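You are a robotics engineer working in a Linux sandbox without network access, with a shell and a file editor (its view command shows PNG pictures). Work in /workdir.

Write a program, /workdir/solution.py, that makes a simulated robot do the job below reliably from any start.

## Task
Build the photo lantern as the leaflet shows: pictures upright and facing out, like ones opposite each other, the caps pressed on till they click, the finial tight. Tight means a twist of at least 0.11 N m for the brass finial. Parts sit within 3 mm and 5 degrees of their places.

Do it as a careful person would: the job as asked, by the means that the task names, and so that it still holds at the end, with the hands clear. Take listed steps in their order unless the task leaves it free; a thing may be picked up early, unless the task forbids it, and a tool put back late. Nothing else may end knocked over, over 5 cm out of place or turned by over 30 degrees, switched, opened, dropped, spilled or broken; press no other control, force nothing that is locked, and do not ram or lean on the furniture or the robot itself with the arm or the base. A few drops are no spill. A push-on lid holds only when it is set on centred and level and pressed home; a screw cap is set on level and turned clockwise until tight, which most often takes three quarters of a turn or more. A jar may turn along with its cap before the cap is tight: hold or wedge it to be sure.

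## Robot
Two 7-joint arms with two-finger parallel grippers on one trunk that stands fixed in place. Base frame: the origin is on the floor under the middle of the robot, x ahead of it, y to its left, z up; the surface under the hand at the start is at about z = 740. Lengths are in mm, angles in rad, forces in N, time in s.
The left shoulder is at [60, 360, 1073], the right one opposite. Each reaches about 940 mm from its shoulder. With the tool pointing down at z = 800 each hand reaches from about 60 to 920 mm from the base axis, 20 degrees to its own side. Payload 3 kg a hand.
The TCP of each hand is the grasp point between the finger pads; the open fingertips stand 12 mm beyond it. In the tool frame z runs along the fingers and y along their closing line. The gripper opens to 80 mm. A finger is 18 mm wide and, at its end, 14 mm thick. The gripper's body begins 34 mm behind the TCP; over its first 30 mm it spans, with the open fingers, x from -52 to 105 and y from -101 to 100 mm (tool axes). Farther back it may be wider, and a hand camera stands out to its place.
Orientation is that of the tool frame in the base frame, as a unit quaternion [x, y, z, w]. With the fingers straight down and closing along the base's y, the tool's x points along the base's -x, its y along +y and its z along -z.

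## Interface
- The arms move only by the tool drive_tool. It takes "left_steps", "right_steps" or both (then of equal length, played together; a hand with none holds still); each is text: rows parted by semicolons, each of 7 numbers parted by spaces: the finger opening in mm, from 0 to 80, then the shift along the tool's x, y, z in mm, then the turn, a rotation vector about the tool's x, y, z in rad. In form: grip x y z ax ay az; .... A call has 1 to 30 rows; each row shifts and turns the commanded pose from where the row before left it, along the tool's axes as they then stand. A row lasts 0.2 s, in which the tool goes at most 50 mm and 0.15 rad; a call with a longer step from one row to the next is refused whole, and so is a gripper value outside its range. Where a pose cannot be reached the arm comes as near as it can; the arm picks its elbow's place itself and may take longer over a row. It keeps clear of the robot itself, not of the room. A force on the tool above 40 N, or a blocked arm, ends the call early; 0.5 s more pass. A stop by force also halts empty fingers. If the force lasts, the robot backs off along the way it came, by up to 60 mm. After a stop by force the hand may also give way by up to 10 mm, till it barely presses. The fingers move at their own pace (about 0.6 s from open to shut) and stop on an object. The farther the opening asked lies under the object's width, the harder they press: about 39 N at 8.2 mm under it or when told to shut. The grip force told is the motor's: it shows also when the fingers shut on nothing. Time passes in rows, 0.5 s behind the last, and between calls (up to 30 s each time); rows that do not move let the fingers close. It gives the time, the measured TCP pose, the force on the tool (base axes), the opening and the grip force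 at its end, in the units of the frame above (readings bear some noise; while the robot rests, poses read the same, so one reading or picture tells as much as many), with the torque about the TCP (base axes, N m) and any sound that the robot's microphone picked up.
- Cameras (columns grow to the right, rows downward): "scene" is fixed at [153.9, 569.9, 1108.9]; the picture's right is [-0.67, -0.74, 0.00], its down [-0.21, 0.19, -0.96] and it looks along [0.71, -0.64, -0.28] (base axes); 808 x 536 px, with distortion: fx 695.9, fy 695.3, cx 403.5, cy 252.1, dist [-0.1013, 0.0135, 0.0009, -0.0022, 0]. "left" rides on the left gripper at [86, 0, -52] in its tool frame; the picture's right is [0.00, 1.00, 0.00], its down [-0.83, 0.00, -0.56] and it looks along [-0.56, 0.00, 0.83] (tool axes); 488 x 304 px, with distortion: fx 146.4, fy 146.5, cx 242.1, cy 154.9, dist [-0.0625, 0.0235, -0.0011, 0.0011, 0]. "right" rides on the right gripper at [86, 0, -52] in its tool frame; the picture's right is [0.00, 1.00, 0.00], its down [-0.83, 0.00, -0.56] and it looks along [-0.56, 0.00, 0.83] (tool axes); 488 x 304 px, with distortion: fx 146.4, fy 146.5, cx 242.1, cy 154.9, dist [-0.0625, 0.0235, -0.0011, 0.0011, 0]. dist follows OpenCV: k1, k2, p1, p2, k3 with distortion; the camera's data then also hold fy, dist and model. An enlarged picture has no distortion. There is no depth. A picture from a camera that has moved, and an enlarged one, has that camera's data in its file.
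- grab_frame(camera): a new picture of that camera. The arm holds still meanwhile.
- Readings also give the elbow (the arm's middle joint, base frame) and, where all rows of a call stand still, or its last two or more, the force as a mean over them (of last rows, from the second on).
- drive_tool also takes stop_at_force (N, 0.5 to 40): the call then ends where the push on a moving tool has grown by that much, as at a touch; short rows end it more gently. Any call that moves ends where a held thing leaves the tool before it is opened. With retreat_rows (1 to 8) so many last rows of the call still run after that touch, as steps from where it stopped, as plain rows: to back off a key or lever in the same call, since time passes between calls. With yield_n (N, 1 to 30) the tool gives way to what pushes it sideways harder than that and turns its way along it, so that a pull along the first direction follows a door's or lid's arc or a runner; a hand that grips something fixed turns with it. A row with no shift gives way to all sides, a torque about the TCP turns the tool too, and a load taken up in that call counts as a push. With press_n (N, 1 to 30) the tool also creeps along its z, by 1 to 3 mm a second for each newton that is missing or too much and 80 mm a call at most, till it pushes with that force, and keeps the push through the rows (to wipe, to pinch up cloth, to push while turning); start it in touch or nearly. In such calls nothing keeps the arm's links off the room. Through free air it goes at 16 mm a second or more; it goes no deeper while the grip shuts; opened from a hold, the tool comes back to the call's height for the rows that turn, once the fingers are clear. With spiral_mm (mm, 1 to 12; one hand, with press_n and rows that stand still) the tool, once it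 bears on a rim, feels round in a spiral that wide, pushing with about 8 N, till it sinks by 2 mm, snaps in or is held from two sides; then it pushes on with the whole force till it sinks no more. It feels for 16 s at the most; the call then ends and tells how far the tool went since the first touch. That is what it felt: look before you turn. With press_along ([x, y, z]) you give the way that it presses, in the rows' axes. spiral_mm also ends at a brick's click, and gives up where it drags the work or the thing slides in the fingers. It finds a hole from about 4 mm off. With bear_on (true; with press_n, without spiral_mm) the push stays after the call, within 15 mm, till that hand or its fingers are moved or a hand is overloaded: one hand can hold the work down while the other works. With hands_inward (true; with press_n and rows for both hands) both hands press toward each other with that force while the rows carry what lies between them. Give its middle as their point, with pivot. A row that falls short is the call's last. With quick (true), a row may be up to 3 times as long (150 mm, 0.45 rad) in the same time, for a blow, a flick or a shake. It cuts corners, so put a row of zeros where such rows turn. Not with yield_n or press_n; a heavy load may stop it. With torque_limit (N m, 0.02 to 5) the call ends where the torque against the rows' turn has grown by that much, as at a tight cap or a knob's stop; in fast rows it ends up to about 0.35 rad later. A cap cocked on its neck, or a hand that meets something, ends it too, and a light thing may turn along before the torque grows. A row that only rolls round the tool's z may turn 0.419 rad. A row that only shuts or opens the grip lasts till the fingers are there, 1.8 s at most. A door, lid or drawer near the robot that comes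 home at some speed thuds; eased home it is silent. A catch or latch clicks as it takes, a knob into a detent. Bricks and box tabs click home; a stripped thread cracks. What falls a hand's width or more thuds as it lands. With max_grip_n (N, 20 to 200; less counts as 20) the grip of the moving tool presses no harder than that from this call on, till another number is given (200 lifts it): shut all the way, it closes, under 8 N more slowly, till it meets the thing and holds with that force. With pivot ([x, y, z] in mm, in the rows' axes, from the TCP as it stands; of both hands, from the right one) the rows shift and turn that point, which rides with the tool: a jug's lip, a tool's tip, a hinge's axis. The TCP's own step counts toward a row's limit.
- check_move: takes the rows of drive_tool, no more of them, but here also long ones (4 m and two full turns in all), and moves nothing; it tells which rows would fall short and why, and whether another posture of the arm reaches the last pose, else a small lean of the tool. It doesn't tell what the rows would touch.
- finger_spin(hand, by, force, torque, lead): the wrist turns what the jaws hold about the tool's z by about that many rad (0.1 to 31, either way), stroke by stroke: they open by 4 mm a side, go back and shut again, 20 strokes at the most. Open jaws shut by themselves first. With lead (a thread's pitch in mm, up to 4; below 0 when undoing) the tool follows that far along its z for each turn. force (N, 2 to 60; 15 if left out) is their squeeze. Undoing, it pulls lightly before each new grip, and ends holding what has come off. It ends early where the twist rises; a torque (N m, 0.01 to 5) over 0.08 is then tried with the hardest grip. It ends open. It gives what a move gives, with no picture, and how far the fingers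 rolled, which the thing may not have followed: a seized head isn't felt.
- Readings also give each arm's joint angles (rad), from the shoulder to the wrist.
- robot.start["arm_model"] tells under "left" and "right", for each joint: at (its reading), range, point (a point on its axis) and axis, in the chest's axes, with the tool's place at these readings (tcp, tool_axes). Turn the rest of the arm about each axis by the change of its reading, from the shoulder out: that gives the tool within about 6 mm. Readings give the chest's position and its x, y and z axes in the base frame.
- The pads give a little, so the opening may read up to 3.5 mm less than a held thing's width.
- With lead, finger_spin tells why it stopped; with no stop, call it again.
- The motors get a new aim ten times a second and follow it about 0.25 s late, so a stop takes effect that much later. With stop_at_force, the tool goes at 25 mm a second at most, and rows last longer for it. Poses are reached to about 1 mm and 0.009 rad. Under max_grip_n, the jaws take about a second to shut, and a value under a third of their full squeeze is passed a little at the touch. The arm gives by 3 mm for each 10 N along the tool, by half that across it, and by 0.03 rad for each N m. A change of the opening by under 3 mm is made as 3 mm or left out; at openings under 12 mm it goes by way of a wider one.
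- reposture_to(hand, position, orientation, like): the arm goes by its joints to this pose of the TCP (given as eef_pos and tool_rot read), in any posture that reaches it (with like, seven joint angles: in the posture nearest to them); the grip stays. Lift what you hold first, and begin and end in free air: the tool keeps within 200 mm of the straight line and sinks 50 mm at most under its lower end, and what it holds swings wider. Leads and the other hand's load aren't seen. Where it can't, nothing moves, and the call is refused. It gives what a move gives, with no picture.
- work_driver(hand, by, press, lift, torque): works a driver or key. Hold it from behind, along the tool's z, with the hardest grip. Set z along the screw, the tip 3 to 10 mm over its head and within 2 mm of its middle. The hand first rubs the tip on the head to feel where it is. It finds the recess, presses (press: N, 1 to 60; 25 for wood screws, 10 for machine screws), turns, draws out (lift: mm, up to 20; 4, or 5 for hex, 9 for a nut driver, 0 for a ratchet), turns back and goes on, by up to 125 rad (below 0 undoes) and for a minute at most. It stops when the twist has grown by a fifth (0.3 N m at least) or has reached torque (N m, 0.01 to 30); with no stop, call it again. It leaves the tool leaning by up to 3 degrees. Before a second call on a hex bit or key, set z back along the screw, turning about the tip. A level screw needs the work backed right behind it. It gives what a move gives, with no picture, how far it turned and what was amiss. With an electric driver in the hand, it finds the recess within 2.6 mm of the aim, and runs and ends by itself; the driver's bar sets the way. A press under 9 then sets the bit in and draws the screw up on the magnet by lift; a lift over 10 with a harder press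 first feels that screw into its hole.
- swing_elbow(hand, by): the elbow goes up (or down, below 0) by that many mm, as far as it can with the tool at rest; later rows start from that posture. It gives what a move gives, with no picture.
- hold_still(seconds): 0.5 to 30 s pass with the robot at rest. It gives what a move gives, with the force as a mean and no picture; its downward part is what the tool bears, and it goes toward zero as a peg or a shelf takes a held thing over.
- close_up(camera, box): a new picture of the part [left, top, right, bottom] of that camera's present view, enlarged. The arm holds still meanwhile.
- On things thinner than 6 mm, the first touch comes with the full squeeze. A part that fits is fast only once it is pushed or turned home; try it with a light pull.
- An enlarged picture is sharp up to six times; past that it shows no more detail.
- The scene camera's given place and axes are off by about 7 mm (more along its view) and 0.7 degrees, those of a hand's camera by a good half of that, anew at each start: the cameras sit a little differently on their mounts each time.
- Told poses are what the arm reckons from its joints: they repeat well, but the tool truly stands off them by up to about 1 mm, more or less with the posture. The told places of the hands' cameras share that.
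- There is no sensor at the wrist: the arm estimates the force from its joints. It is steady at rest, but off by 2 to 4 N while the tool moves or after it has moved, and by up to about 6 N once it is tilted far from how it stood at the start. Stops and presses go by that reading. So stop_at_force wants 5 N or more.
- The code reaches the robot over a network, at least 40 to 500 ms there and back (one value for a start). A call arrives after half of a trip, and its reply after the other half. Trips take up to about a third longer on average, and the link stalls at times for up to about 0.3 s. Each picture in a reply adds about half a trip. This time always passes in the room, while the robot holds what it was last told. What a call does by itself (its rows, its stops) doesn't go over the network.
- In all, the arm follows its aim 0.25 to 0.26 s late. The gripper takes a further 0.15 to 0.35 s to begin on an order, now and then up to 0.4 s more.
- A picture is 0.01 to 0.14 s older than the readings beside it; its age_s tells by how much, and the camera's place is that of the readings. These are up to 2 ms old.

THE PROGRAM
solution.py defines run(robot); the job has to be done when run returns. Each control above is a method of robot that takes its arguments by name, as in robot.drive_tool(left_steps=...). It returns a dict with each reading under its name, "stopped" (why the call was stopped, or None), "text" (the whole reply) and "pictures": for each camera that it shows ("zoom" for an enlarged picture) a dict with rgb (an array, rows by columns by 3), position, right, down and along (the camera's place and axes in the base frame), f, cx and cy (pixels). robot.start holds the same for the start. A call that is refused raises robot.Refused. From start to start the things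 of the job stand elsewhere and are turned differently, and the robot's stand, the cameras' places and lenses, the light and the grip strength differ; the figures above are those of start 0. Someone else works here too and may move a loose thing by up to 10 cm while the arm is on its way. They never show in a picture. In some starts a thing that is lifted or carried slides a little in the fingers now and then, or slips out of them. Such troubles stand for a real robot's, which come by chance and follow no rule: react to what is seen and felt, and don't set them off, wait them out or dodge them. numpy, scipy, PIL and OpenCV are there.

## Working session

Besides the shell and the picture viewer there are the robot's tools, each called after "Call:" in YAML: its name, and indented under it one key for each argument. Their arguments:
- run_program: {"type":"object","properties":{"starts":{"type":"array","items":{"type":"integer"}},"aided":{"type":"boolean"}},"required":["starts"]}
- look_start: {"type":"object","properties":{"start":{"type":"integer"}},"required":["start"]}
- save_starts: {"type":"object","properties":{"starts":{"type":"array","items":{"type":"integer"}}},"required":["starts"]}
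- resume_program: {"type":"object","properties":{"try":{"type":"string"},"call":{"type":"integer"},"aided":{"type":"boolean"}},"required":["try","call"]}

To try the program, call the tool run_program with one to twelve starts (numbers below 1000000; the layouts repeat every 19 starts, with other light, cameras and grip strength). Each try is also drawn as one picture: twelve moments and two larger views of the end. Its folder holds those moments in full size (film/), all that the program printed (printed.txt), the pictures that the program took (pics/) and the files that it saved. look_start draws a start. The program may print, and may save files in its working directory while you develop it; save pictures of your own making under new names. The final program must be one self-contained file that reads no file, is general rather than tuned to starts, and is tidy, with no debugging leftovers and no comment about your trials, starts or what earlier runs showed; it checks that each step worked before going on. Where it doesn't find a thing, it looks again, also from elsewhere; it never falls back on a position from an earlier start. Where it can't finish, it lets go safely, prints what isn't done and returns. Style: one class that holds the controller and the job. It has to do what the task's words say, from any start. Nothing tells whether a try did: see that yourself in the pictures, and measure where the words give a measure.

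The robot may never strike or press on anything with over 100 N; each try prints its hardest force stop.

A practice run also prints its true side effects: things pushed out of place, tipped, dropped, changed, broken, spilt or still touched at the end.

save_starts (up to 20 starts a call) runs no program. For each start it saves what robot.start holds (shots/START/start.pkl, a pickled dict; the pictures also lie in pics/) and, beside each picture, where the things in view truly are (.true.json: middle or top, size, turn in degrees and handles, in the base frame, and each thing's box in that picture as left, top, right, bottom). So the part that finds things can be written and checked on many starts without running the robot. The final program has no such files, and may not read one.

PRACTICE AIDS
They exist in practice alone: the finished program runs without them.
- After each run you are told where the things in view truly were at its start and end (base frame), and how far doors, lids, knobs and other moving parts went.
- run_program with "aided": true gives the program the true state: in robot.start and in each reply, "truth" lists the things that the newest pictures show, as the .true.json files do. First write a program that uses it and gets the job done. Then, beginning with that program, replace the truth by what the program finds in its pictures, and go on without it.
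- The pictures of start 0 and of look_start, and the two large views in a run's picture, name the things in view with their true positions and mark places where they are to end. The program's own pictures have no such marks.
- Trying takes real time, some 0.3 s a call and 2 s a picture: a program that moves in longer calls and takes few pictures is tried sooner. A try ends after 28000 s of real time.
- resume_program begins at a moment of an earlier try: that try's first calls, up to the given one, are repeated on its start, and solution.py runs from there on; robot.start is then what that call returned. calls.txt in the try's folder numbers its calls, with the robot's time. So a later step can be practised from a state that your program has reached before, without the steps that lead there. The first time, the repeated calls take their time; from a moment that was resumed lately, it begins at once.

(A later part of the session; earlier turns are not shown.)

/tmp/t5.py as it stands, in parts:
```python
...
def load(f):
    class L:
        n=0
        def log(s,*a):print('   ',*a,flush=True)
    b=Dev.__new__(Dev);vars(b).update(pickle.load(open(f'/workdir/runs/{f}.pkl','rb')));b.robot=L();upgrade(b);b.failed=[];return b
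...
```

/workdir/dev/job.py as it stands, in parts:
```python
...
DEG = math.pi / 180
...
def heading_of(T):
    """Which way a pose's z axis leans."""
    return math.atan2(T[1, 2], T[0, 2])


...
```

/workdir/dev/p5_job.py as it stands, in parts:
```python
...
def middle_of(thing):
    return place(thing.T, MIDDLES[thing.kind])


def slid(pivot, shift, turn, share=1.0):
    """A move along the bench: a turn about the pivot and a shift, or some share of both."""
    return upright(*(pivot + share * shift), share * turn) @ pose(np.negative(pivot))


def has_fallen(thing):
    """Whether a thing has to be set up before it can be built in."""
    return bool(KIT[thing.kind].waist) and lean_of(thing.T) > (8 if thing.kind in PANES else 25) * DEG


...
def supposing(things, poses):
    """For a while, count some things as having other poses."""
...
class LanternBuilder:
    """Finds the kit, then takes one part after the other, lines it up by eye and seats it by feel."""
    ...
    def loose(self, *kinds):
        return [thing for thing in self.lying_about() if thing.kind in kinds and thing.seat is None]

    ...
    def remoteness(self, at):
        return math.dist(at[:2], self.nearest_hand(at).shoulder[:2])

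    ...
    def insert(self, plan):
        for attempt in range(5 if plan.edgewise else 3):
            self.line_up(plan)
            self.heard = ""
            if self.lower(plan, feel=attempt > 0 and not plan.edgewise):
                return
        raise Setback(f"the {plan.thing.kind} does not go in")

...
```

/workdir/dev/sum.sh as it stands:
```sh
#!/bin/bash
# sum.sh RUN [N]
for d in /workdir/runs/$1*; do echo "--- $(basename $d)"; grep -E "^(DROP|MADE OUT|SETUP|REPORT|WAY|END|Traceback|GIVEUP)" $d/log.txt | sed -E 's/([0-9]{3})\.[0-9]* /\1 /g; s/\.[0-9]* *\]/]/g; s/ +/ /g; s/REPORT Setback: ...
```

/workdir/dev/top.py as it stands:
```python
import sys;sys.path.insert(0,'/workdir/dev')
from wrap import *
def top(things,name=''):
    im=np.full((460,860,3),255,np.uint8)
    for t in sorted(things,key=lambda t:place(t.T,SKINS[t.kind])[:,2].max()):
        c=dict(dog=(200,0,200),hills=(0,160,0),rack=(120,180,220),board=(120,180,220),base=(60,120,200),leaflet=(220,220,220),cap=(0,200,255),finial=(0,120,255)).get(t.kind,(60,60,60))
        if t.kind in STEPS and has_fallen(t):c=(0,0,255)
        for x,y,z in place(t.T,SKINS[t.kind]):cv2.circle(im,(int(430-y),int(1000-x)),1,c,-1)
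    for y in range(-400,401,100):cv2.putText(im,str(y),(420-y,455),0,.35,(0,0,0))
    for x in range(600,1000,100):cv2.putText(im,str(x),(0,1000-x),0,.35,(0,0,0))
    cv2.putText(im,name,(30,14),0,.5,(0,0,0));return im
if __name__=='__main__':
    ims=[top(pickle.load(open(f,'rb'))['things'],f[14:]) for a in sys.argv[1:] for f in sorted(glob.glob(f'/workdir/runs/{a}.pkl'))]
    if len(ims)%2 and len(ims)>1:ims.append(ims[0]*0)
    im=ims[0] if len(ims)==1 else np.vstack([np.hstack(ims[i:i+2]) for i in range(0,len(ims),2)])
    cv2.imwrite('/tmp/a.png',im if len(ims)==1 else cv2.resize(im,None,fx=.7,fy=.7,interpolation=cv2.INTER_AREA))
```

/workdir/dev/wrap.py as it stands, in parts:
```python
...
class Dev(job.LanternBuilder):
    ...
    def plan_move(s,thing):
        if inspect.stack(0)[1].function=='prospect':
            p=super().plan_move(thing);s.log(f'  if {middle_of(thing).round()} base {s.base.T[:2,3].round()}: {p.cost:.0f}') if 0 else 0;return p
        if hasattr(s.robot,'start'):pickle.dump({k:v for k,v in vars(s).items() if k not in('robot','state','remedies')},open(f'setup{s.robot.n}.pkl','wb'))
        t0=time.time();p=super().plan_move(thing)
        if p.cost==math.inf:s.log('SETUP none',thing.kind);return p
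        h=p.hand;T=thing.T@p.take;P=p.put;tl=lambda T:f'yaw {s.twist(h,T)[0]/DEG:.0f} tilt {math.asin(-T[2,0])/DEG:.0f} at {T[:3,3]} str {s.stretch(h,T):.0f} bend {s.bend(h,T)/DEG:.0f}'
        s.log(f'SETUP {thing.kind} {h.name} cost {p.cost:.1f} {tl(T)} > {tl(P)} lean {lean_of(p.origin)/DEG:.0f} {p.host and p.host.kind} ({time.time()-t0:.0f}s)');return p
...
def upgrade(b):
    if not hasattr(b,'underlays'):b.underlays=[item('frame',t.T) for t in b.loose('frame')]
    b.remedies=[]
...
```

```bash
cd /workdir/dev && cat wrap.py
```

```text
import os;os.environ['OMP_NUM_THREADS']=os.environ['OPENBLAS_NUM_THREADS']='1'
import pickle,time,os,sys,traceback,inspect,importlib.util,glob
spec=importlib.util.spec_from_file_location('job','/workdir/dev/job.py');job=importlib.util.module_from_spec(spec);spec.loader.exec_module(job)
globals().update({k:v for k,v in vars(job).items() if not k.startswith('__') and k!='run'})
np.set_printoptions(precision=2,suppress=True,linewidth=200)
def draw(view,items,name=''):
    im=view.rgb[:,:,::-1].astype(np.uint8).copy()
    for s,T in items:
        sc=scan_edges(Record(view=view,shape=s.shape,T=T,moves=[],others=s.others),{},.5)
        if sc is None:continue
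        for p,t in zip(sc.pixels,sc.outer):cv2.circle(im,tuple(np.rint(p*8).astype(int)),6,(0,255,0) if t else (255,0,255),-1,cv2.LINE_AA,3)
    im=cv2.resize(im,(488,308),interpolation=cv2.INTER_AREA) if im.shape[1]>500 else im
    cv2.putText(im,name,(3,14),0,.5,(0,255,255),1);return im
class Proxy:
    def __init__(s,r,n=0):s._r=r;s.n=n;s.start=r.start;s.Refused=r.Refused;s.f=open('log.txt','a');s.t0=time.time();s.truth=None;s.rec=None
    def record(s,name,k,r):
        if isinstance(s._r,Replay):return
        if s.rec is None:
            p=f'/workdir/rec/{time.time():.0f}_{os.getpid()}.pkl';s.rec=open(p,'wb');open('rec.txt','w').write(p);pickle.dump(dict(s.start),s.rec)
        pickle.dump((s.n,name,k,r),s.rec);s.rec.flush()
    def log(s,*a):print(*a,file=s.f,flush=True)
    def __getattr__(s,name):
        def f(**k):
            r=getattr(s._r,name)(**k);s.n+=1;s.record(name,k,r)
            if r.get('truth'):s.truth=r['truth']
            if name in('close_up','grab_frame'):return r
            h=k.get('hand') or ('left' if 'left_steps' in k else 'right' if 'right_steps' in k else None)
            who='<'.join(x.function for x in inspect.stack(0)[1:9] if x.function not in('call','move','drive','go','run','build','f','advance','put_in','main'))
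            o={a:b for a,b in k.items() if not a.endswith('_steps') and a not in('hand','press_along','position','orientation','like')}
            if h and h+'_eef_pos' in r:
                s.log(f"#{s.n} t{r['t']} {h[0]} {who} n{k.get(h+'_steps','').count(';')+1} {o or ''} p{r[h+'_eef_pos']} F{r[h+'_wrist_force']} Mz{r[h+'_ft_torque'][2]} w{r[h+'_width']}/{r[h+'_grip_force']} q{r[h+'_joint angles'][3]:.2f},{r[h+'_joint angles'][6]:.2f}".replace(', ',','),(r['stopped'] or '')[:90],{a[:60]:b for a,b in r.items() if not a.startswith(('left_','right_','chest','left j','right j','stopped')) and a not in('t','text','stopped','pictures','truth')} or '')
                if name not in('drive_tool','reposture_to') or (r['stopped'] and 'as was asked' not in r['stopped']) or 'press_n' in k:s.log('    TEXT',' | '.join(l for l in r['text'].split('\n') if not l.startswith(('left_','right_','chest','t:','truth','left joints','right joints'))))
            elif name!='hold_still':s.log(f'#{s.n} {name} {who}',r['text'][:600])
            return r
        return f
class Dev(job.LanternBuilder):
    nfit=0
    def log(s,*a):s.robot.log(*a)
    def judge(s,sightings,values):
        sup=super().judge(sightings,values);st=[x.function for x in inspect.stack(0)[1:4]]
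        if 'calibrate_on_fingers' in st and sup<.8:return sup
        if 'trace' in st and sup<.5:return sup
        if 'find' in st or 'pin_down' in st or 'make_out' in st or 'make_out_pane' in st:return sup
        if 'find_base' in st:s.log(f'  base? {sup:.2f}',moved(sightings[0],values)[:2,3]);return sup
        s.nfit+=1;V={}
        for x in sightings:V.setdefault(id(x.view),[]).append(x)
        ims=[draw(L[0].view,[(x,moved(x,values)) for x in L],f'{s.nfit} {st[0]}<{st[1]} '+' '.join(f'{x.share:.2f}' for x in L)) for L in list(V.values())[:6]]
        os.makedirs('fits',exist_ok=True);cv2.imwrite(f'fits/{s.nfit:04d}.jpg',np.hstack([cv2.resize(i,(488,308)) for i in ims]),[1,88])
        s.log(f'  fit{s.nfit} {st[0]}<{st[1]} {sup:.2f}',' '.join(f'{x.view.camera[0]}{x.share:.2f}/{x.count}' for x in sightings[:15]),' '.join(f'{k}={v*[1,1,1,1e3,1e3,1e3]}' for k,v in values.items() if v.any()))
        return sup
    def take_stock(s,*a,**k):
        r=super().take_stock(*a,**k)
        s.log('STOCK',' '.join(f"{t.kind}({t.T[0,3]:.0f},{t.T[1,3]:.0f},{t.T[2,3]:.0f},{yaw_of(t.T)/DEG:.0f}|{getattr(t,'merit',0):.2f})" for t in s.things if t.kind!='board'));return r
    def choose(s,kind):
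        t0=time.time();p=super().choose(kind)
        if not p:return p
        h=p.hand;T=p.thing.T@p.take
        s.log(f'PLAN {kind} {h.name} cost {p.cost:.1f} from {p.thing.T[:3,3]} seat {p.seat[:3,3]} tilt {math.asin(-p.grip[2,0])/DEG:.0f} spot {p.grip[:3,3]} yaw {s.twist(h,T)[0]/DEG:.0f}>{s.twist(h,p.put)[0]/DEG:.0f} stretch {s.stretch(h,T):.0f} {s.stretch(h,p.put):.0f} lean {math.asin(T[2,1])/DEG:.0f} ({time.time()-t0:.1f}s)');return p
    def make_out_pane(s,*a):return s.make_out(*a)
    def make_out(s,g,views):
        kind,at=g.kind,middle_of(g);t0=time.time();pickle.dump((g,at,views,s.things,s.table,s.greys,s.handled),open(f'look{s.robot.n}.pkl','wb'));t=(super().make_out_pane if kind in PANES else super().make_out)(g,views)
        if t:T,sup=s.locate(t,views,1,.02,lean=.01,slack=.7,unseen=50)
        s.log('MADE OUT',kind,'at',at,'call',s.robot.n,t and f'{t.kind} {middle_of(t)} face {-t.T[:3,0]} lean {lean_of(t.T)/DEG:.0f} head {math.atan2(t.T[1,2],t.T[0,2])/DEG:.0f} sup {sup:.2f} fit{s.nfit}',f'{time.time()-t0:.0f}s');return t
    def plan_move(s,thing):
        if inspect.stack(0)[1].function=='prospect':
            p=super().plan_move(thing);s.log(f'  if {middle_of(thing).round()} base {s.base.T[:2,3].round()}: {p.cost:.0f}') if 0 else 0;return p
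        if hasattr(s.robot,'start'):pickle.dump({k:v for k,v in vars(s).items() if k not in('robot','state','remedies')},open(f'setup{s.robot.n}.pkl','wb'))
        t0=time.time();p=super().plan_move(thing)
        if p.cost==math.inf:s.log('SETUP none',thing.kind);return p
        h=p.hand;T=thing.T@p.take;P=p.put;tl=lambda T:f'yaw {s.twist(h,T)[0]/DEG:.0f} tilt {math.asin(-T[2,0])/DEG:.0f} at {T[:3,3]} str {s.stretch(h,T):.0f} bend {s.bend(h,T)/DEG:.0f}'
        s.log(f'SETUP {thing.kind} {h.name} cost {p.cost:.1f} {tl(T)} > {tl(P)} lean {lean_of(p.origin)/DEG:.0f} {p.host and p.host.kind} ({time.time()-t0:.0f}s)');return p
    def push(s,thing,hand,tool,shift):
        s.log('SETUP push',thing.kind,f'{hand.name} at {tool[:3,3]} yaw {s.twist(hand,tool)[0]/DEG:.0f} tilt {math.asin(-tool[2,0])/DEG:.0f} by {shift}')
        if hasattr(s.robot,'start'):super().push(thing,hand,tool,shift)
    def slide(s,thing,hand,tool,move):
        s.log('SETUP slide',thing.kind,f'{hand.name} at {tool[:3,3]} yaw {s.twist(hand,tool)[0]/DEG:.0f} tilt {math.asin(-tool[2,0])/DEG:.0f} to {place(move,middle_of(thing))} turn {yaw_of(move)/DEG:.0f}')
        if hasattr(s.robot,'start'):super().slide(thing,hand,tool,move)
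    def remedies_for(s,t):
        t0=time.time();R=list(super().remedies_for(t));best={}
        for c,m,a in sorted(R,key=lambda r:r[0]):best.setdefault(m.__name__,[]).append(c)
        s.log('SETUP options',' '.join(f'{k}:{len(v)} '+'/'.join(f'{c:.0f}' for c in v[:3]) for k,v in best.items()),f'{time.time()-t0:.0f}s');return R
    def shift_lantern(s,shift,h):
        s.log('SETUP lantern',shift,[o.kind for o in h]);super().shift_lantern(shift,h)
    def relocate(s,p):
        if inspect.stack(0)[1].function in('make_room','shift_lantern'):s.log('SETUP clear',p.thing.kind,p.hand.name,middle_of(p.thing),'>',p.put[:3,3])
        if hasattr(s.robot,'start'):super().relocate(p)
    def note_aim(s,hand,aim):
        T=s.tool(hand);super().note_aim(hand,aim);s.log('    aim',np.round(T[:3,3]-aim[:3,3],1),np.rint(turn_of(T@inv(aim))*1e3),f'{hand.doubt[0,0]**.5:.2f}')
    def off_seat(s,plan,T):
        r=super().off_seat(plan,T);w=inspect.stack(0)[1].function
        if getattr(s,'_l',None)!=r:s.log(f'  off<{w} {r[0]:.2f} {r[1]:.2f} {r[2]*1e3:.1f}')
        s._l=r;return r
    nset=0;skip=()
    def report(s,text):
        s.log('REPORT',text,'| call',s.robot.n);s.nset+=1
        if s.drops is None or 'Setback' not in text:print(text)
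        if s.drops is not None and s.nset>=5 and 'Setback' in text:
            k=next(kind for kind in STEPS if s.lacking(kind));s.skip=(*s.skip,k);s.nset=0;s.log('GIVEUP',k);print('gave up',k)
    def drag(s,t,shift):
        s.log('WAY',t[0].kind,shift)
        if hasattr(s.robot,'start'):super().drag(t,shift)
    def advance(s,kind):
        d={k:v for k,v in vars(s).items() if k not in('robot','remedies')};d['state']={k:v for k,v in s.state.items() if k!='pictures'}
        pickle.dump(d,open(f'state{s.robot.n}.pkl','wb'));s.log(f'==== {kind} call {s.robot.n} real {time.time()-s.robot.t0:.0f} cpu {time.process_time():.0f}')
        super().advance(kind);s.nset=0
    drops=None;until=None
    def travel(s,hand,goal):
        while s.drops and s.drops[0][0] in s.skip:s.drops.pop(0)
        if s.drops and hand.load and hand.load.kind==s.drops[0][0] and hand.plan.host is s.base and inspect.stack(0)[1].function=='line_up' and gap(hand.aim,goal)[0]>60:
            kind,skip,d=s.drops[0]
            if skip:s.drops[0]=(kind,skip-1,d)
            else:
                s.drops.pop(0);A,B=(s.lifted(hand,T) for T in(hand.aim,goal));A=s.drawn_in(hand,A);ys=[s.twist(hand,T)[0] for T in(A,B)]
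                n=1+int(gap(A,B)[0]/30);path=[A]
                for f in np.arange(1,n+1)/n:
                    T=upright(0,0,0,(ys[1]-ys[0])*f*min(1,.14*n/(abs(ys[1]-ys[0])+1e-6)))@A;T[:3,3]=A[:3,3]*(1-f)+B[:3,3]*f;path.append(s.drawn_in(hand,s.lifted(hand,T)))
                rows=s.rows_to(hand,path,32);L=np.cumsum([np.linalg.norm(r[:3]) for r in rows]);k=min(int(np.searchsorted(L,d if d>1 else d*L[-1])),len(rows)-1,25);s.log('DROP',kind,k,'of',len(rows));s.nset=-1
                w=min(80,KIT[kind].width+12);text=';'.join(' '.join(f'{v:.6f}' for v in(0 if i<k-1 else w,*r)) for i,r in enumerate((rows[:k+2]+[STILL]*2)[:30]))
                s.call('drive_tool',**{hand.name+'_steps':text});s.forget_aim(hand);hand.grip=w;s.drive(hand,[STILL])
        return super().travel(hand,goal)
    def lacking(s,kind):
        if kind in s.skip:return 0
        if s.until and STEPS.index(kind)>STEPS.index(s.until):return 0
        return super().lacking(kind)
    resumed=False
    def get_ready(s):
        if s.resumed:s.resumed=False;return
        super().get_ready()
    def back_off(s):
        if not s.resumed:super().back_off()
def upgrade(b):
    if not hasattr(b,'underlays'):b.underlays=[item('frame',t.T) for t in b.loose('frame')]
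    b.remedies=[]
def run(robot,resume=None,n=0,fn=None):
    start=int(os.getcwd().split('start')[-1].split('/')[0].split('_')[0]);until=None
    if isinstance(resume,dict):
        resume,n,until=resume[start];resume=f'{resume}_start{start}'
    if resume:
        b=Dev.__new__(Dev);vars(b).update(pickle.load(open(glob.glob(f'/workdir/runs/{resume}/state{n}.pkl')[0],'rb')));b.robot=Proxy(robot,n);b.resumed=True;upgrade(b);[b.forget_aim(h) for h in b.hands if not hasattr(h,'aim')];[setattr(t,'T',pose(t.T[:3,3],turn_of(t.T))) for t in b.things]
    else:b=Dev(Proxy(robot))
    try:
        if fn and fn.endswith('.drops'):
            c=eval(open(fn).read());c=c.get(start,c.get(0)) if not resume else c['r']
            b.drops,b.until=list(c[0]),c[1];b.build()
        elif fn:
            g=dict(globals());exec(open(fn).read(),g);g['main'](b)
        else:
            if until:b.drops,b.until=[],until
            b.build()
    except Exception:
        b.log(traceback.format_exc());print(traceback.format_exc()[-500:])
    b.log(f'END real {time.time()-b.robot.t0:.0f} cpu {time.process_time():.0f}')

class End(Exception):pass
class Replay:
    replay=True;Refused=KeyError
    def __init__(s,run,n):
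        s.f=open(open(glob.glob(f'/workdir/runs/{run}/rec.txt')[0]).read(),'rb');s.start=pickle.load(s.f);s.n=n;s.last=10**9
    def __getattr__(s,name):
        def f(**k):
            while True:
                try:n,nm,kk,r=pickle.load(s.f)
                except EOFError:raise End()
                if n>s.n:break
            s.n=n
            if nm!=name or n>s.last:raise End(f'{n} {nm} {name}')
            return r
        return f
def replay(run,n,cls=None,last=10**9):
    os.makedirs('/workdir/runs/rep',exist_ok=True);os.system('rm -rf /workdir/runs/rep/*');os.chdir('/workdir/runs/rep');cls=cls or Dev;R=Replay(run,n);R.last=last
    if n:
        b=cls.__new__(cls);vars(b).update(pickle.load(open(glob.glob(f'/workdir/runs/{run}/state{n}.pkl')[0],'rb')));b.robot=Proxy(R,n);b.resumed=True
    else:b=cls(Proxy(R))
    try:b.build()
    except End as e:print('END',e)
    except job.Setback as e:print('Setback',e)
    return b
```

```bash
cd /workdir/dev && ./sum.sh 050_start173 75; ./sum.sh 050_start175 60
```

```text
--- 050_start173
DROP post 5 of 15
the post has slipped out. #324
SAW post at [ 914 -214 748] #374 post [ 915 -215 748] lean 90 head -120 sup 0.65 fit74
SETUP none post
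SETUP options slide:30 134/134/134 push:8 153/154/155
SETUP slide post right at [ 900 -244 774] yaw 15 tilt 30 to [ 877 -229 748] turn 35
SAW post at [ 877 -229 748 ] #414 post [ 878 -229 747] lean 90 head -86 sup 0.78 fit75
SETUP none post
SETUP options slide:30 130/130/132 push:12 133/134/137
SETUP slide post right at [ 880 -228 773] yaw 15 tilt 30 to [ 875 -248 747] turn 0
SAW post at [ 875 -248 748] #454 post [ 876 -249 748 ] lean 90 head -86 sup 0.78 fit76
SETUP none post
SETUP options slide:30 126/129/129 push:12 130/132/142
SETUP push post right at [ 873 -183 753] yaw 165 tilt -30 by [ 1.48 -19.95 0]
SAW post at [ 878 -269 748] #496 post [ 874 -270 748] lean 90 head -86 sup 0.78 fit77
SETUP none post
SETUP options slide:30 124/127/127 push:12 128/135/137
SETUP slide post right at [ 878 -268 773 ] yaw 15 tilt 20 to [ 870 -289 748] turn -15
SAW post at [ 870 -289 748 ] #535 post [ 871 -288 748] lean 90 head -92 sup 0.79 fit78
SETUP none post
SETUP options slide:30 121/125/125 push:12 136/137/137
SETUP slide post right at [ 874 -286 774] yaw 30 tilt 20 to [ 867 -307 748] turn 0
SAW post at [ 867 -307 748] #574 post [ 868 -304 748] lean 90 head -92 sup 0.77 fit79
SETUP none post
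SETUP options slide:30 119/120/123 push:12 125/128/134
SETUP push post right at [ 867 -372 753] yaw 120 tilt -30 by [ 0.71 19.99 0]
SAW post at [ 869 -284 748] #614 post [ 868 -285 748 ] lean 90 head -90 sup 0.72 fit80
SETUP none post
SETUP options slide:30 123/126/126 push:12 125/131/133
SETUP push post right at [ 872 -218 766] yaw 15 tilt 20 by [ -0.14 -20. 0]
SAW post at [ 868 -305 748] #653 post [ 868 -306 748] lean 90 head -94 sup 0.74 fit81
SETUP none post
SETUP options slide:30 120/120/120 push:12 125/129/134
SETUP slide post right at [ 873 -305 773] yaw 15 tilt 20 to [ 865 -326 748] turn 0
SAW post at [ 865 -326 748] #692 post [ 865 -325 747 ] lean 90 head -94 sup 0.67 fit82
no post stands ready to be taken. #692
SAW post at [ 865 -325 747 ] #720 post [ 865 -325 748] lean 90 head -94 sup 0.67 fit83
SETUP none post
SETUP options slide:30 118/118/118 push:12 125/127/128
SETUP slide post right at [ 869 -323 773 ] yaw 30 tilt 20 to [ 862 -345 748] turn -15
SAW post at [ 862 -345 748] #758 post [ 864 -343 748] lean 90 head -102 sup 0.69 fit84
SETUP none post
SETUP options slide:30 117/117/117 push:12 121/128/131
SETUP push post right at [ 879 -279 753] yaw 150 tilt -30 by [-17.73 -83.13 0]
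SAW post at [ 846 -426 748] #800 post [ 831 -419 748] lean 90 head -110 sup 0.68 fit85
SETUP none post
SETUP options push:12 104/105/106 slide:30 106/107/107
SETUP push post right at [ 877 -372 764] yaw 135 tilt -30 by [-13.49 -14.77 0]
SAW post at [ 818 -434 748] #841 post [ 827 -421 748] lean 90 head -108 sup 0.72 fit86
SETUP none post
SETUP options push:12 104/105/107 slide:30 106/107/107
SETUP push post right at [ 822 -358 753] yaw 105 tilt -30 by [ 1.68 -19.93 0]
SAW post at [ 828 -441 748 ] #881 post [ 826 -442 748] lean 90 head -113 sup 0.70 fit87
SETUP none post
SETUP options push:7 104/105/106 slide:30 107/107/107
SETUP push post right at [ 873 -395 765] yaw 120 tilt -40 by [-14.18 -14.11 0]
SAW post at [ 812 -456 748] #923 post [ 819 -446 747] lean 90 head 71 sup 0.69 fit88
SETUP none post
SETUP options push:1 103 slide:30 105/107/107
SETUP slide post right at [ 825 -432 773] yaw -75 tilt 30 to [ 779 -446 747] turn 0
SAW post at [ 779 -446 748] #965 post [ 781 -446 748] lean 90 head 71 sup 0.69 fit89
SETUP none post
SETUP options push:6 103/104/106 slide:30 106/107/107
SETUP push post right at [ 776 -380 754] yaw 105 tilt -40 by [ 1.36 -19.95 0]
SAW post at [ 782 -466 748] #1007 post [ 780 -470 747] lean 89 head -113 sup 0.73 fit90
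SETUP none post
SETUP options push:2 105/109 slide:30 105/106/106
SETUP slide post right at [ 794 -441 772] yaw -90 tilt 30 to [ 743 -456 747] turn -15
SAW post at [ 743 -456 748] #1050 post [ 745 -456 747] lean 90 head 54 sup 0.69 fit91
no post stands ready to be taken. #1050
SAW post at [ 745 -456 747] #1078 post [ 745 -455 747] lean 90 head -127 sup 0.70 fit92
SETUP none post
SETUP options push:4 106/106/108 slide:30 107/107/107
SETUP push post right at [ 762 -389 764] yaw 75 tilt -50 by [ -4.85 -19.4 0]
SAW post at [ 741 -475 748 ] #1120 post [ 738 -477 748 ] lean 90 head -129 sup 0.68 fit93
--- 050_start175
DROP post 5 of 10
the post has slipped out. #182
SAW post at [ 838 -120 786] #235 post [ 834 -118 786] lean 0 head 119 sup 0.76 fit48
the post has slipped out. #326
SAW post at [ 828 -270 798] #358 post [ 828 -271 798] lean 0 head 128 sup 0.74 fit66
DROP dog 3 of 12
the dog has slipped out. #460
SAW dog at [718 300 772] #513 dog [727 307 753] lean 105 head -179 sup 0.84 fit85
SETUP dog left cost 37.2 yaw 1 tilt 20 at [724 307 766] > yaw 60 tilt 5 at [660 340 755] lean 90 None
the fingers missed the dog. #572
SAW dog at [725 307 753] #607 dog [726 303 746] lean 96 head -177 sup 0.84 fit96
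SAW hills at [786 193 791] #621 hills [786 194 792 ] lean 0 head -133 sup 0.82 fit96
SETUP dog left cost 37.4 yaw 3 tilt 11 at [724 303 759] > yaw 60 tilt 5 at [660 340 755] lean 90 None
SAW dog at [660 340 745] #651 dog [659 338 741] lean 90 head -120 sup 0.79 fit98
SETUP dog left cost 6.9 yaw -120 tilt -50 at [642 310 757] > yaw 3 tilt 40 at [765 304 824] lean 90 rack
SAW dog at [781 305 791] #714 dog [780 305 792] lean 0 head -144 sup 0.83 fit104
DROP hills 6 of 17
the hills has slipped out. #776
SAW hills at [797 192 791] #810 hills [798 192 792] lean 0 head -129 sup 0.83 fit116
SAW hills at [746 278 741] #843 hills [736 272 754] lean 100 head 147 sup 0.87 fit116
DROP hills 4 of 5
the hills has slipped out. #896
stopped on the way: stopped (right hand): the force on the tool passed its limit at 50 N (the readings are from after the stop); the commanded pose is now the measured on
the base is not where it was. #948
the hills is not in the lantern. #980
SAW hills at [753 70.37 807] #1013 hills [712 137 741] lean 90 head 106 sup 0.78 fit132
SAW hills at [736 272 754] #1027 hills [736 272 754 ] lean 100 head 147 sup 0.86 fit132
SETUP hills left cost 38.5 yaw -74 tilt 5 at [712 137 755] > yaw 60 tilt 5 at [620 320 755] lean 90 None
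SAW hills at [620 319 741] #1057 hills [619 319 741] lean 90 head -120 sup 0.82 fit134
SETUP hills left cost 37.3 yaw -32 tilt 25 at [732 272 768] > yaw 45 tilt 15 at [620 180 756] lean 90 None
SAW hills at [620 179 745] #1088 hills [619 179 741] lean 90 head -135 sup 0.86 fit136
SETUP hills left cost 6.9 yaw -120 tilt -50 at [602 290 757] > yaw 5 tilt 40 at [773 301 824] lean 90 rack
SAW hills at [789 303 791 ] #1160 hills [788 303 792] lean 0 head -166 sup 0.83 fit143
SETUP hills left cost 6.9 yaw -135 tilt -50 at [596 155 757] > yaw 5 tilt 40 at [773 302 824] lean 90 rack
SAW hills at [789 303 791] #1286 hills [788 303 791] lean 0 head -86 sup 0.84 fit158
REPORT The lantern is built. #1341
END real 1613 cpu 218
```

```bash
cd /workdir/dev && ls ../runs/050_start171/*.pkl | head -30; python3 top.py 050_start171/setup236 050_start171/setup449
```

```text
../runs/050_start171/look236.pkl
../runs/050_start171/look406.pkl
../runs/050_start171/look449.pkl
../runs/050_start171/look478.pkl
../runs/050_start171/look507.pkl
../runs/050_start171/look536.pkl
../runs/050_start171/look565.pkl
../runs/050_start171/setup362.pkl
../runs/050_start171/setup406.pkl
../runs/050_start171/setup449.pkl
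../runs/050_start171/setup478.pkl
../runs/050_start171/setup507.pkl
../runs/050_start171/setup536.pkl
../runs/050_start171/setup565.pkl
../runs/050_start171/state126.pkl
../runs/050_start171/state164.pkl
../runs/050_start171/state209.pkl
../runs/050_start171/state276.pkl
../runs/050_start171/state323.pkl
../runs/050_start171/state362.pkl
../runs/050_start171/state469.pkl
../runs/050_start171/state498.pkl
../runs/050_start171/state527.pkl
../runs/050_start171/state556.pkl
../runs/050_start171/state86.pkl
```

```bash
cd /workdir/dev && cat top.py /tmp/t4.py; python3 top.py 050_start171/setup362 050_start171/setup449 050_start173/setup374 2>&1 | tail -3; ls ../runs/050_start173/setup*
```

```text
import sys;sys.path.insert(0,'/workdir/dev')
from wrap import *
def top(things,name=''):
    im=np.full((460,860,3),255,np.uint8)
    for t in sorted(things,key=lambda t:place(t.T,SKINS[t.kind])[:,2].max()):
        c=dict(dog=(200,0,200),hills=(0,160,0),rack=(120,180,220),board=(120,180,220),base=(60,120,200),leaflet=(220,220,220),cap=(0,200,255),finial=(0,120,255)).get(t.kind,(60,60,60))
        if t.kind in STEPS and has_fallen(t):c=(0,0,255)
        for x,y,z in place(t.T,SKINS[t.kind]):cv2.circle(im,(int(430-y),int(1000-x)),1,c,-1)
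    for y in range(-400,401,100):cv2.putText(im,str(y),(420-y,455),0,.35,(0,0,0))
    for x in range(600,1000,100):cv2.putText(im,str(x),(0,1000-x),0,.35,(0,0,0))
    cv2.putText(im,name,(30,14),0,.5,(0,0,0));return im
if __name__=='__main__':
    ims=[top(pickle.load(open(f,'rb'))['things'],f[14:]) for a in sys.argv[1:] for f in sorted(glob.glob(f'/workdir/runs/{a}.pkl'))]
    if len(ims)%2 and len(ims)>1:ims.append(ims[0]*0)
    im=ims[0] if len(ims)==1 else np.vstack([np.hstack(ims[i:i+2]) for i in range(0,len(ims),2)])
    cv2.imwrite('/tmp/a.png',im if len(ims)==1 else cv2.resize(im,None,fx=.7,fy=.7,interpolation=cv2.INTER_AREA))
import sys;sys.path.insert(0,'/workdir/dev')
from wrap import *
class L:
    n=0
    def log(s,*a):print('   ',*a,flush=True)
seen=[]
for f in sorted(sum([glob.glob('/workdir/runs/'+a+'.pkl') for a in sys.argv[1:]],[])):
    b=Dev.__new__(Dev);vars(b).update(pickle.load(open(f,'rb')));b.robot=L();upgrade(b);b.failed=[]
    for t in [t for t in b.loose(*RESTS) if has_fallen(t) and KIT[t.kind].waist]:
        key=(f.split('/')[3],t.kind,middle_of(t))
        if any(k[:2]==key[:2] and math.dist(k[2],key[2])<6 for k in seen):continue
        seen.append(key)
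        print(f[14:],t.kind,middle_of(t).round(),round(lean_of(t.T)/DEG),'head',round(heading_of(t.T)/DEG),'base',b.base.T[:2,3].round())
        p=b.plan_move(t);t0=time.time()
        if p.cost==math.inf:
            try:b.make_room(t)
            except job.Setback as e:print(e)
            print(f'{time.time()-t0:.0f}s')
../runs/050_start173/setup1007.pkl
../runs/050_start173/setup1078.pkl
../runs/050_start173/setup1120.pkl
../runs/050_start173/setup1148.pkl
../runs/050_start173/setup1176.pkl
../runs/050_start173/setup1311.pkl
../runs/050_start173/setup1342.pkl
../runs/050_start173/setup1574.pkl
../runs/050_start173/setup1622.pkl
../runs/050_start173/setup1749.pkl
../runs/050_start173/setup1792.pkl
../runs/050_start173/setup1840.pkl
../runs/050_start173/setup1886.pkl
../runs/050_start173/setup1934.pkl
../runs/050_start173/setup374.pkl
../runs/050_start173/setup414.pkl
../runs/050_start173/setup454.pkl
../runs/050_start173/setup496.pkl
../runs/050_start173/setup535.pkl
../runs/050_start173/setup574.pkl
../runs/050_start173/setup614.pkl
../runs/050_start173/setup653.pkl
../runs/050_start173/setup720.pkl
../runs/050_start173/setup758.pkl
../runs/050_start173/setup800.pkl
../runs/050_start173/setup841.pkl
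../runs/050_start173/setup881.pkl
../runs/050_start173/setup923.pkl
../runs/050_start173/setup965.pkl
```

View /tmp/a.png

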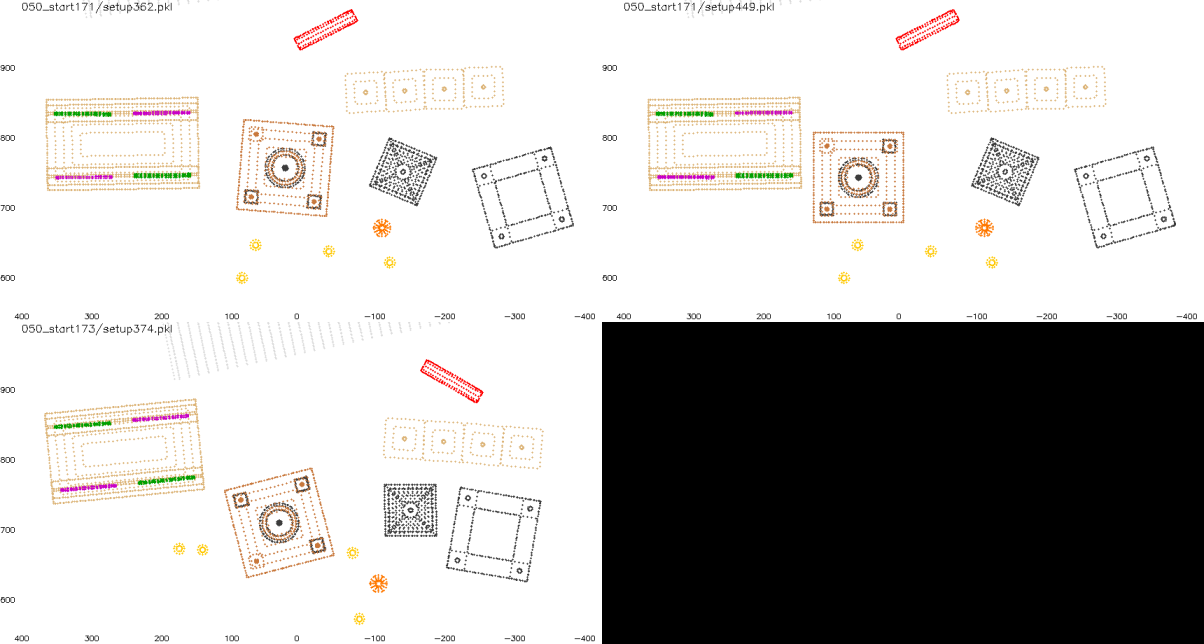

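```bash
cd /workdir/dev && cat p2_shapes.py | sed -n 1,122p; cat > /tmp/t7.py <<'E'
import sys;sys.path.insert(0,'/workdir/dev')
from wrap import *
class L:
    n=0
    def log(s,*a):pass
b=Dev.__new__(Dev);vars(b).update(pickle.load(open('/workdir/runs/'+sys.argv[1]+'.pkl','rb')));b.robot=L();upgrade(b);b.failed=[]
t=[t for t in b.loose('post') if has_fallen(t)][0]
m=middle_of(t);h0=heading_of(t.T)
for dx in eval(sys.argv[2]):
  row=[]
  for hd in range(-60,121,30):
    T=slid(m,np.array([dx,0,0]),hd*DEG-h0)@t.T
    with supposing([t],[T]):
        p=job.LanternBuilder.plan_move(b,t);row.append(f'{hd}:{p.cost:.0f}')
  print(dx,round(b.remoteness(m+(dx,0,0))),row,flush=True)
E
time python3 /tmp/t7.py 050_start173/setup374 "(20,0,-20)"; time python3 /tmp/t7.py 050_start171/setup362 "(0,-20,-40)"
```

```text
# ---------------------------------------------------------------- the kit and the hands (mm)

ROD = 45.0
CORNERS = [(ROD, ROD), (ROD, -ROD), (-ROD, ROD), (-ROD, -ROD)]
DECK, POCKET_FLOOR, ROD_TOP = 24.0, 20.0, 128.0
POST_TOP = POCKET_FLOOR + 92
FRAME_TOP = POST_TOP + 8
NECK_TOP = FRAME_TOP + 38
CAP_TOP, GROOVE = 15.2, 14.0

SHAPES = {
    "base": [merge(loft([(2, 64), (DECK, 64)], WARM, True, rims=[1]),
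                   *[loft([(DECK, 9.75)], WARM, True, at) for at in CORNERS]),
             merge(loft([(DECK, 23.9), (31.3, 23.9)], DARK), loft([(31.3, 19.75)], DARK)),
             *[loft([(DECK, 2.5), (ROD_TOP - 1.5, 2.5), (ROD_TOP, 1.5)], PLAIN, at=at, rims=[2], sides=[0])
               for at in CORNERS]],
    "light": [loft([(1.5, 18.9), (22.4, 18.55)], PALE, rims=[1]), loft([(1.5, 18.7)], PLAIN),
              loft([(22.5, 2), (28.5, 3.7), (39.5, 0.6)], PLAIN, rims=[], sides=[1])],
    "tube": [merge(loft([(0, 28), (70, 28)], PALE), loft([(70, 24.9)], PALE))],
    "post": [loft([(0, 8.3), (3, 9.1), (89, 9.1), (92, 8.3)], DARK, True, rims=[0, 3])],
    "pane": [block((-1.2, 1.2), (-39.4, 39.4), (0, 86), edges=True)],
    "frame": [merge(*[block(x, y, (0, 8), WARM) for wide, bar in [((-58, 58), (33, 58)), ((-58, 58), (-58, -33))]
                      for x, y in ((wide, bar), (bar, wide))],
                    loft([(0, 58), (8, 58)], WARM, True, solid=False), loft([(8, 33), (0, 33)], WARM, True),
                    *[loft([(8, 3.05)], WARM, at=at) for at in CORNERS])],
    "cap": [loft([(0, 7.4), (12.2, 7.4), (CAP_TOP, 4)], PLAIN)],
    "roof": [merge(loft([(0, 30.5), (2, 32), (7, 32), (7, 36.5), (10.2, 36.5), (30, 11)], DARK, True,
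                        rims=[0, 3, 4], sides=[3, 4]),
                   loft([(30, 10.8), (45.2, 10.8)], DARK, rims=[1])),
             loft([(45.2, 2.9), (53.2, 2.9)], PLAIN, rims=[])],
    "finial": [loft([(0, 12), (10.2, 12), (10.2, 9.3), (13.3, 4), (19.2, 7.3), (26.3, 3.7)], PLAIN,
                    rims=[0, 1, 5], sides=[0, 4])],
    "rack": [block((-64.5, 64.5), (-108, 108), (-8, 0), WARM, True),
             *[block(sorted((x + 1.6 * s, x + 12 * s)), (-108, 108), (0, GROOVE), edges=True)
               for x in (-45, 45) for s in (1, -1)]],
    "board": [block((-28, 28), (-28, 28), (-12, 0)), loft([(0, 2.5), (20, 2.5)], PLAIN)],
    "leaflet": [block((0, 2), (-225, 225), (0, 300))],
}
SHAPES["dog"] = SHAPES["hills"] = SHAPES["pane"]
LEAFLET_LEAN = 0.45

CAMERA_MOUNT = pose((86, 0, -52))
CAMERA_MOUNT[:3, :3] = Rotation.from_matrix([[0, -0.8268, -0.5625], [1, 0, 0], [0, -0.5625, 0.8268]]).as_matrix()
FINGER_TIP = 11.5


def hand_boxes(opening):
    """The hand in the tool frame as boxes of x, y and z spans; the first four are the fingers."""
    w = opening / 2
    fingers = [((-x, x), sorted((s * (w + near), s * (w + far))), z) for s in (1, -1)
               for x, near, far, z in ((9, 0, 14.5, (-6, FINGER_TIP)), (10.5, 7, 26, (-34, -6)))]
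    return np.array(fingers + [((-21, 21), (-102, 102), (-60, -34)), ((-31, 31), (-102, 102), (-105, -60)),
                               ((-53, -25), (-30, 30), (-97, -52)), ((25, 80), (-6, 6), (-105, -66)),
                               ((72, 108), (-15, 15), (-90, -46)), ((-48, 48), (-48, 48), (-260, -105))], float)


def finger_depth(tilt):
    """How far the fingers reach below the TCP at a tilt in degrees."""
    return FINGER_TIP * math.cos(tilt * DEG) + 9 * abs(math.sin(tilt * DEG))


def hand_corners(opening):
    return np.array([corner for box in hand_boxes(opening) for corner in itertools.product(*box)])


def hand_shape(opening, own_view):
    """What of a hand can hide things from its own camera, or from another one."""
    return [block(*box) for box in hand_boxes(opening)[:4 if own_view else None]]


def finger_marks(opening):
    """The two faces of each dark finger pad that a hand's camera sees, with their clear edges."""
    parts = []
    for s in (1, -1):
        def at(x, y, z):
            return x, s * (opening / 2 + y), z
        front = block((8.75, 8.8), sorted((s * opening / 2, s * (opening / 2 + 9.45))), (-6.3, 9.2), DARK)
        front.lines = [(at(8.8, 9.45, -4.5), at(8.8, 9.45, 8)), (at(8.8, 2, 9.2), at(8.8, 8, 9.2))]
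        back = block((-8.1, 8.8), sorted((s * opening / 2, s * (opening / 2 + 8.1))), (-6.3, -6.25), DARK)
        back.lines = [(at(7, 8.1, -6.3), at(-7, 8.1, -6.3)), (at(-8.1, 1.5, -6.3), at(-8.1, 7, -6.3))]
        parts += [front, back]
    return parts


def skin(shape):
    """Points all over a shape's surface, for clearance checks."""
    points = [edge_points(part, np.array([0.0, 0.0, 1e4]), 4.0)[0] for part in shape]
    for part in shape:
        for planes, (x, y, r, k) in zip(np.array(part.planes, float), part.cones):
            z0, z1 = -planes[0, 3], planes[1, 3]
            step = 4.0 if z1 - z0 < 150 else 12.0
            for z in np.linspace(z0, z1, 2 + int((z1 - z0) / step)):
                if r < 1e3:
                    layers = [loft([(z, r + k * z)], PLAIN, at=(x, y))]
                else:
                    halves = planes[[2, 4], 3] - (x, y) - planes[[2, 4], 2] * z
                    insets = np.arange(0, max(halves.min() - 8, 1) if z == z1 else 1, 12)
                    layers = [loft([(z, halves[0] - inset)], PLAIN, True, (x, y), halves[1] - inset) for inset in insets]
                points += [edge_points(layer, None, step + 2)[0] for layer in layers]
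    return np.vstack(points)


SKINS = {kind: skin(shape) for kind, shape in SHAPES.items()}
MIDDLES = {kind: (points.min(axis=0) + points.max(axis=0)) / 2 for kind, points in SKINS.items()}


def resting(kind, lean):
    """The pose of a thing that rests at this lean, with its middle over the origin."""
    T = pose(turn=(0, lean * DEG, 0))
    return pose((*-place(T, MIDDLES[kind])[:2], -place(T, SKINS[kind])[:, 2].min(initial=0))) @ T


def box_distance(boxes, points, way):
    """Least distance from boxes to points that pass by them along a way; below zero inside one."""
    spans, points = boxes.transpose(1, 2, 0)[..., None].astype(np.float32), points.T.astype(np.float32)
    ahead = np.maximum(spans[2] - points[2], 0)
    outside = [np.abs(at + ahead * float(rate) - (low + high) / 2) - (high - low) / 2
               for at, rate, (low, high) in zip(points, way / way[2], spans)]
    worst = float(functools.reduce(np.maximum, outside).min(initial=math.inf))
    return worst if worst < 0 else math.sqrt(sum(np.maximum(d, 0) ** 2 for d in outside).min(initial=math.inf))


20 887 ['-60:inf', '-30:inf', '0:inf', '30:inf', '60:inf', '90:inf', '120:inf']
0 867 ['-60:inf', '-30:inf', '0:inf', '30:inf', '60:inf', '90:inf', '120:inf']
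-20 847 ['-60:inf', '-30:inf', '0:inf', '30:inf', '60:inf', '90:inf', '120:inf']
0 954 ['-60:inf', '-30:inf', '0:inf', '30:inf', '60:inf', '90:inf', '120:inf']
-20 935 ['-60:inf', '-30:inf', '0:inf', '30:inf', '60:inf', '90:inf', '120:inf']
-40 917 ['-60:inf', '-30:inf', '0:inf', '30:inf', '60:inf', '90:inf', '120:inf']
real	0m20.064s
user	0m18.934s
sys	0m1.038s

real	0m13.068s
user	0m12.908s
sys	0m0.072s
```

```bash
cd /workdir/dev && cat p1_geo.py
```

```text
"""Builds the photo lantern of the leaflet with two arms and three cameras."""
import contextlib
import functools
import itertools
import math
import operator
from types import SimpleNamespace as Record

import cv2
import numpy as np
from scipy import ndimage
from scipy.optimize import least_squares, linear_sum_assignment
from scipy.spatial import KDTree
from scipy.spatial.distance import cdist
from scipy.spatial.transform import Rotation

UP = np.array([0.0, 0.0, 1.0])
DEG = math.pi / 180


# ---------------------------------------------------------------- poses

def pose(at=(0, 0, 0), turn=(0, 0, 0)):
    """4x4 pose from a place and a rotation vector."""
    T = np.eye(4)
    T[:3, :3] = cv2.Rodrigues(np.array(turn, float))[0]
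    T[:3, 3] = at
    return T


def upright(x, y, z, yaw=0.0):
    return pose((x, y, z), (0, 0, yaw))


def inv(T):
    U = np.eye(4)
    U[:3, :3] = T[:3, :3].T
    U[:3, 3] = -T[:3, :3].T @ T[:3, 3]
    return U


def place(T, points):
    return np.asarray(points, float) @ T[:3, :3].T + T[:3, 3]


def raised(T, height):
    return pose((0, 0, height)) @ T


def turn_of(T):
    return Rotation.from_matrix(T[:3, :3]).as_rotvec()


def yaw_of(T):
    return math.atan2(T[1, 0], T[0, 0])


def lean_of(T):
    return math.acos(min(1.0, max(-1.0, T[2, 2])))


def heading_of(T):
    """Which way a pose's z axis leans."""
    return math.atan2(T[1, 2], T[0, 2])


def gap(A, B):
    """Distance and angle between two poses."""
    D = inv(A) @ B
    return float(np.linalg.norm(D[:3, 3])), float(np.linalg.norm(turn_of(D)))


def wrap(angle, period=2 * math.pi):
    return (angle + period / 2) % period - period / 2


def unit(v):
    v = np.asarray(v, float)
    return v / np.maximum(np.linalg.norm(v, axis=-1, keepdims=True), 1e-9)


def tool_pose(at, yaw=0.0, tilt=0.0):
    """Fingers down, the camera looking along the heading yaw; tilt swings the fingers ahead."""
    return upright(*at, yaw) @ pose(turn=(0, math.pi - tilt, 0))


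# ---------------------------------------------------------------- solids and their edges

DARK, PALE, WARM, PLAIN = (-1, 0, 0), (1, 0, 0), (0, 1, 0), (0, 0, 0)


def loft(profile, tone, square=False, at=(0, 0), depth=None, solid=True, rims=None, sides=None):
    """A round or square body from its (z, half width) profile, with the edges a camera sees.

    rims and sides pick the profile's corners and stretches that show as edges (all by default).
    """
    part = Record(planes=[], cones=[], lines=[], rings=[], walls=[], tone=np.array(tone, np.float32))
    x, y = at

    def corners(z, r):
        return [(x + a * r, y + b * (depth or r), z) for a, b in ((1, 1), (-1, 1), (-1, -1), (1, -1))]

    for i, (z, r) in enumerate(profile):
        if rims is None or i in rims:
            if square:
                c = corners(z, r)
                part.lines += zip(c, c[1:] + c[:1])
            else:
                part.rings.append((x, y, z, r))
    for i, ((z0, r0), (z1, r1)) in enumerate(zip(profile, profile[1:])):
        if z1 <= z0:
            continue
        if sides is None or i in sides:
            if square:
                part.lines += zip(corners(z0, r0), corners(z1, r1))
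            else:
                part.walls.append((x, y, z0, r0, z1, r1))
        if solid:
            k = (r1 - r0) / (z1 - z0)
            r = r0 - k * z0
            ky, ry = (0, depth) if depth else (k, r)
            part.planes.append([(0, 0, -1, -z0), (0, 0, 1, z1), (1, 0, -k, r + x), (-1, 0, -k, r - x),
                                (0, 1, -ky, ry + y), (0, -1, -ky, ry - y)])
            part.cones.append((x, y, 1e3, 0) if square else (x, y, r, k))
    return part


def block(x, y, z, tone=PLAIN, edges=False):
    """A box given by its three spans."""
    shown = None if edges else ()
    return loft([(h, (x[1] - x[0]) / 2) for h in z], tone, True, (sum(x) / 2, sum(y) / 2),
                (y[1] - y[0]) / 2, rims=shown, sides=shown)


def merge(*parts):
    """One part, of the first one's tone."""
    whole = loft([], parts[0].tone)
    for key in ("planes", "cones", "lines", "rings", "walls"):
        setattr(whole, key, [item for part in parts for item in getattr(part, key)])
    return whole


def blocked(parts, eye, points, margin=0.0, reach=1.0):
    """Whether the rays from eye through points meet the parts before reach (1: at the point)."""
    planes = np.array([p for part in parts for p in part.planes], float).reshape(-1, 6, 4)
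    cones = np.array([c for part in parts for c in part.cones], float).reshape(-1, 4)
    ray = points - eye
    room = planes[..., 3] - margin - planes[..., :3] @ eye
    rate = (ray @ planes[..., :3].reshape(-1, 3).T).reshape(len(ray), -1, 6)
    t = room / np.where(np.abs(rate) < 1e-9, 1e-9, rate)
    enter = np.maximum(np.where(rate <= -1e-9, t, 0).max(axis=2), 0)
    leave = np.minimum(np.where(rate > -1e-9, t, reach).min(axis=2), reach)
    off = eye[:2] - cones[:, :2]
    radius = cones[:, 2] - margin + cones[:, 3] * eye[2]
    grow = ray[:, 2:] * cones[:, 3]
    a = (ray[:, :2] ** 2).sum(axis=1)[:, None] - grow ** 2
    b = ray[:, :2] @ off.T - grow * radius
    c = (off ** 2).sum(axis=1) - radius ** 2
    middle = np.clip(-b / np.where(np.abs(a) < 1e-9, 1e-9, a), enter, np.maximum(enter, leave))
    least = np.min([(a * s + 2 * b) * s + c for s in (enter, middle, leave)], axis=0)
    return ((enter < leave) & (least < 0)).any(axis=1)


def edge_points(part, eye, step):
    """Points and directions along a part's edges and along its round walls' outlines."""
    lines = list(part.lines)
    for x, y, z0, r0, z1, r1 in part.walls:
        away = math.hypot(eye[0] - x, eye[1] - y)
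        ratio = (r0 + (r1 - r0) * (eye[2] - z0) / (z1 - z0)) / max(away, 1e-6)
        if abs(ratio) < 1:
            for sign in (1, -1):
                a = math.atan2(eye[1] - y, eye[0] - x) + sign * math.acos(ratio)
                lines.append([(x + r * math.cos(a), y + r * math.sin(a), z) for z, r in ((z0, r0), (z1, r1))])
    points, ways = [np.zeros((0, 3))], [np.zeros((0, 3))]
    for a, b in np.array(lines, float).reshape(-1, 2, 3):
        n = max(1, int(np.linalg.norm(b - a) / step))
        points.append(a + np.outer((np.arange(n) + 0.5) / n, b - a))
        ways.append(np.tile(unit(b - a), (n, 1)))
    for x, y, z, r in part.rings:
        a = np.linspace(0, 2 * math.pi, max(12, int(2 * math.pi * r / step)), endpoint=False)
        points.append(np.c_[x + r * np.cos(a), y + r * np.sin(a), np.full(len(a), z)])
        ways.append(np.c_[-np.sin(a), np.cos(a), np.zeros(len(a))])
    return np.vstack(points), np.vstack(ways)


def outline(shape, eye, step):
    """A shape's edge points seen from eye, their directions, and the colour step expected across each."""
    found = []
    for part in shape:
        points, ways = edge_points(part, eye, step)
        sight = unit(points - eye)
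        across = np.cross(sight, ways)
        keep = np.linalg.norm(across, axis=1) > 0.25
        keep &= ~blocked(shape, eye, points - 0.4 * sight, 0.12) if keep.any() else keep
        points, ways, across = points[keep], ways[keep], unit(across[keep])
        if not len(points):
            continue
        side = np.zeros(len(points))
        keep = np.ones(len(points), bool)
        if part.planes:
            plus, minus, far_plus, far_minus = (blocked([part], eye, points + d * across, reach=9.0)
                                                for d in (0.15, -0.15, 1.2, -1.2))
            side = plus * 1.0 - minus
            keep = (side != 0) | (far_plus & far_minus)
        found.append((points[keep], ways[keep], side[keep, None] * part.tone))
    if not found:
        return np.zeros((0, 3)), np.zeros((0, 3)), np.zeros((0, 3))
    return tuple(np.vstack(column) for column in zip(*found))
```

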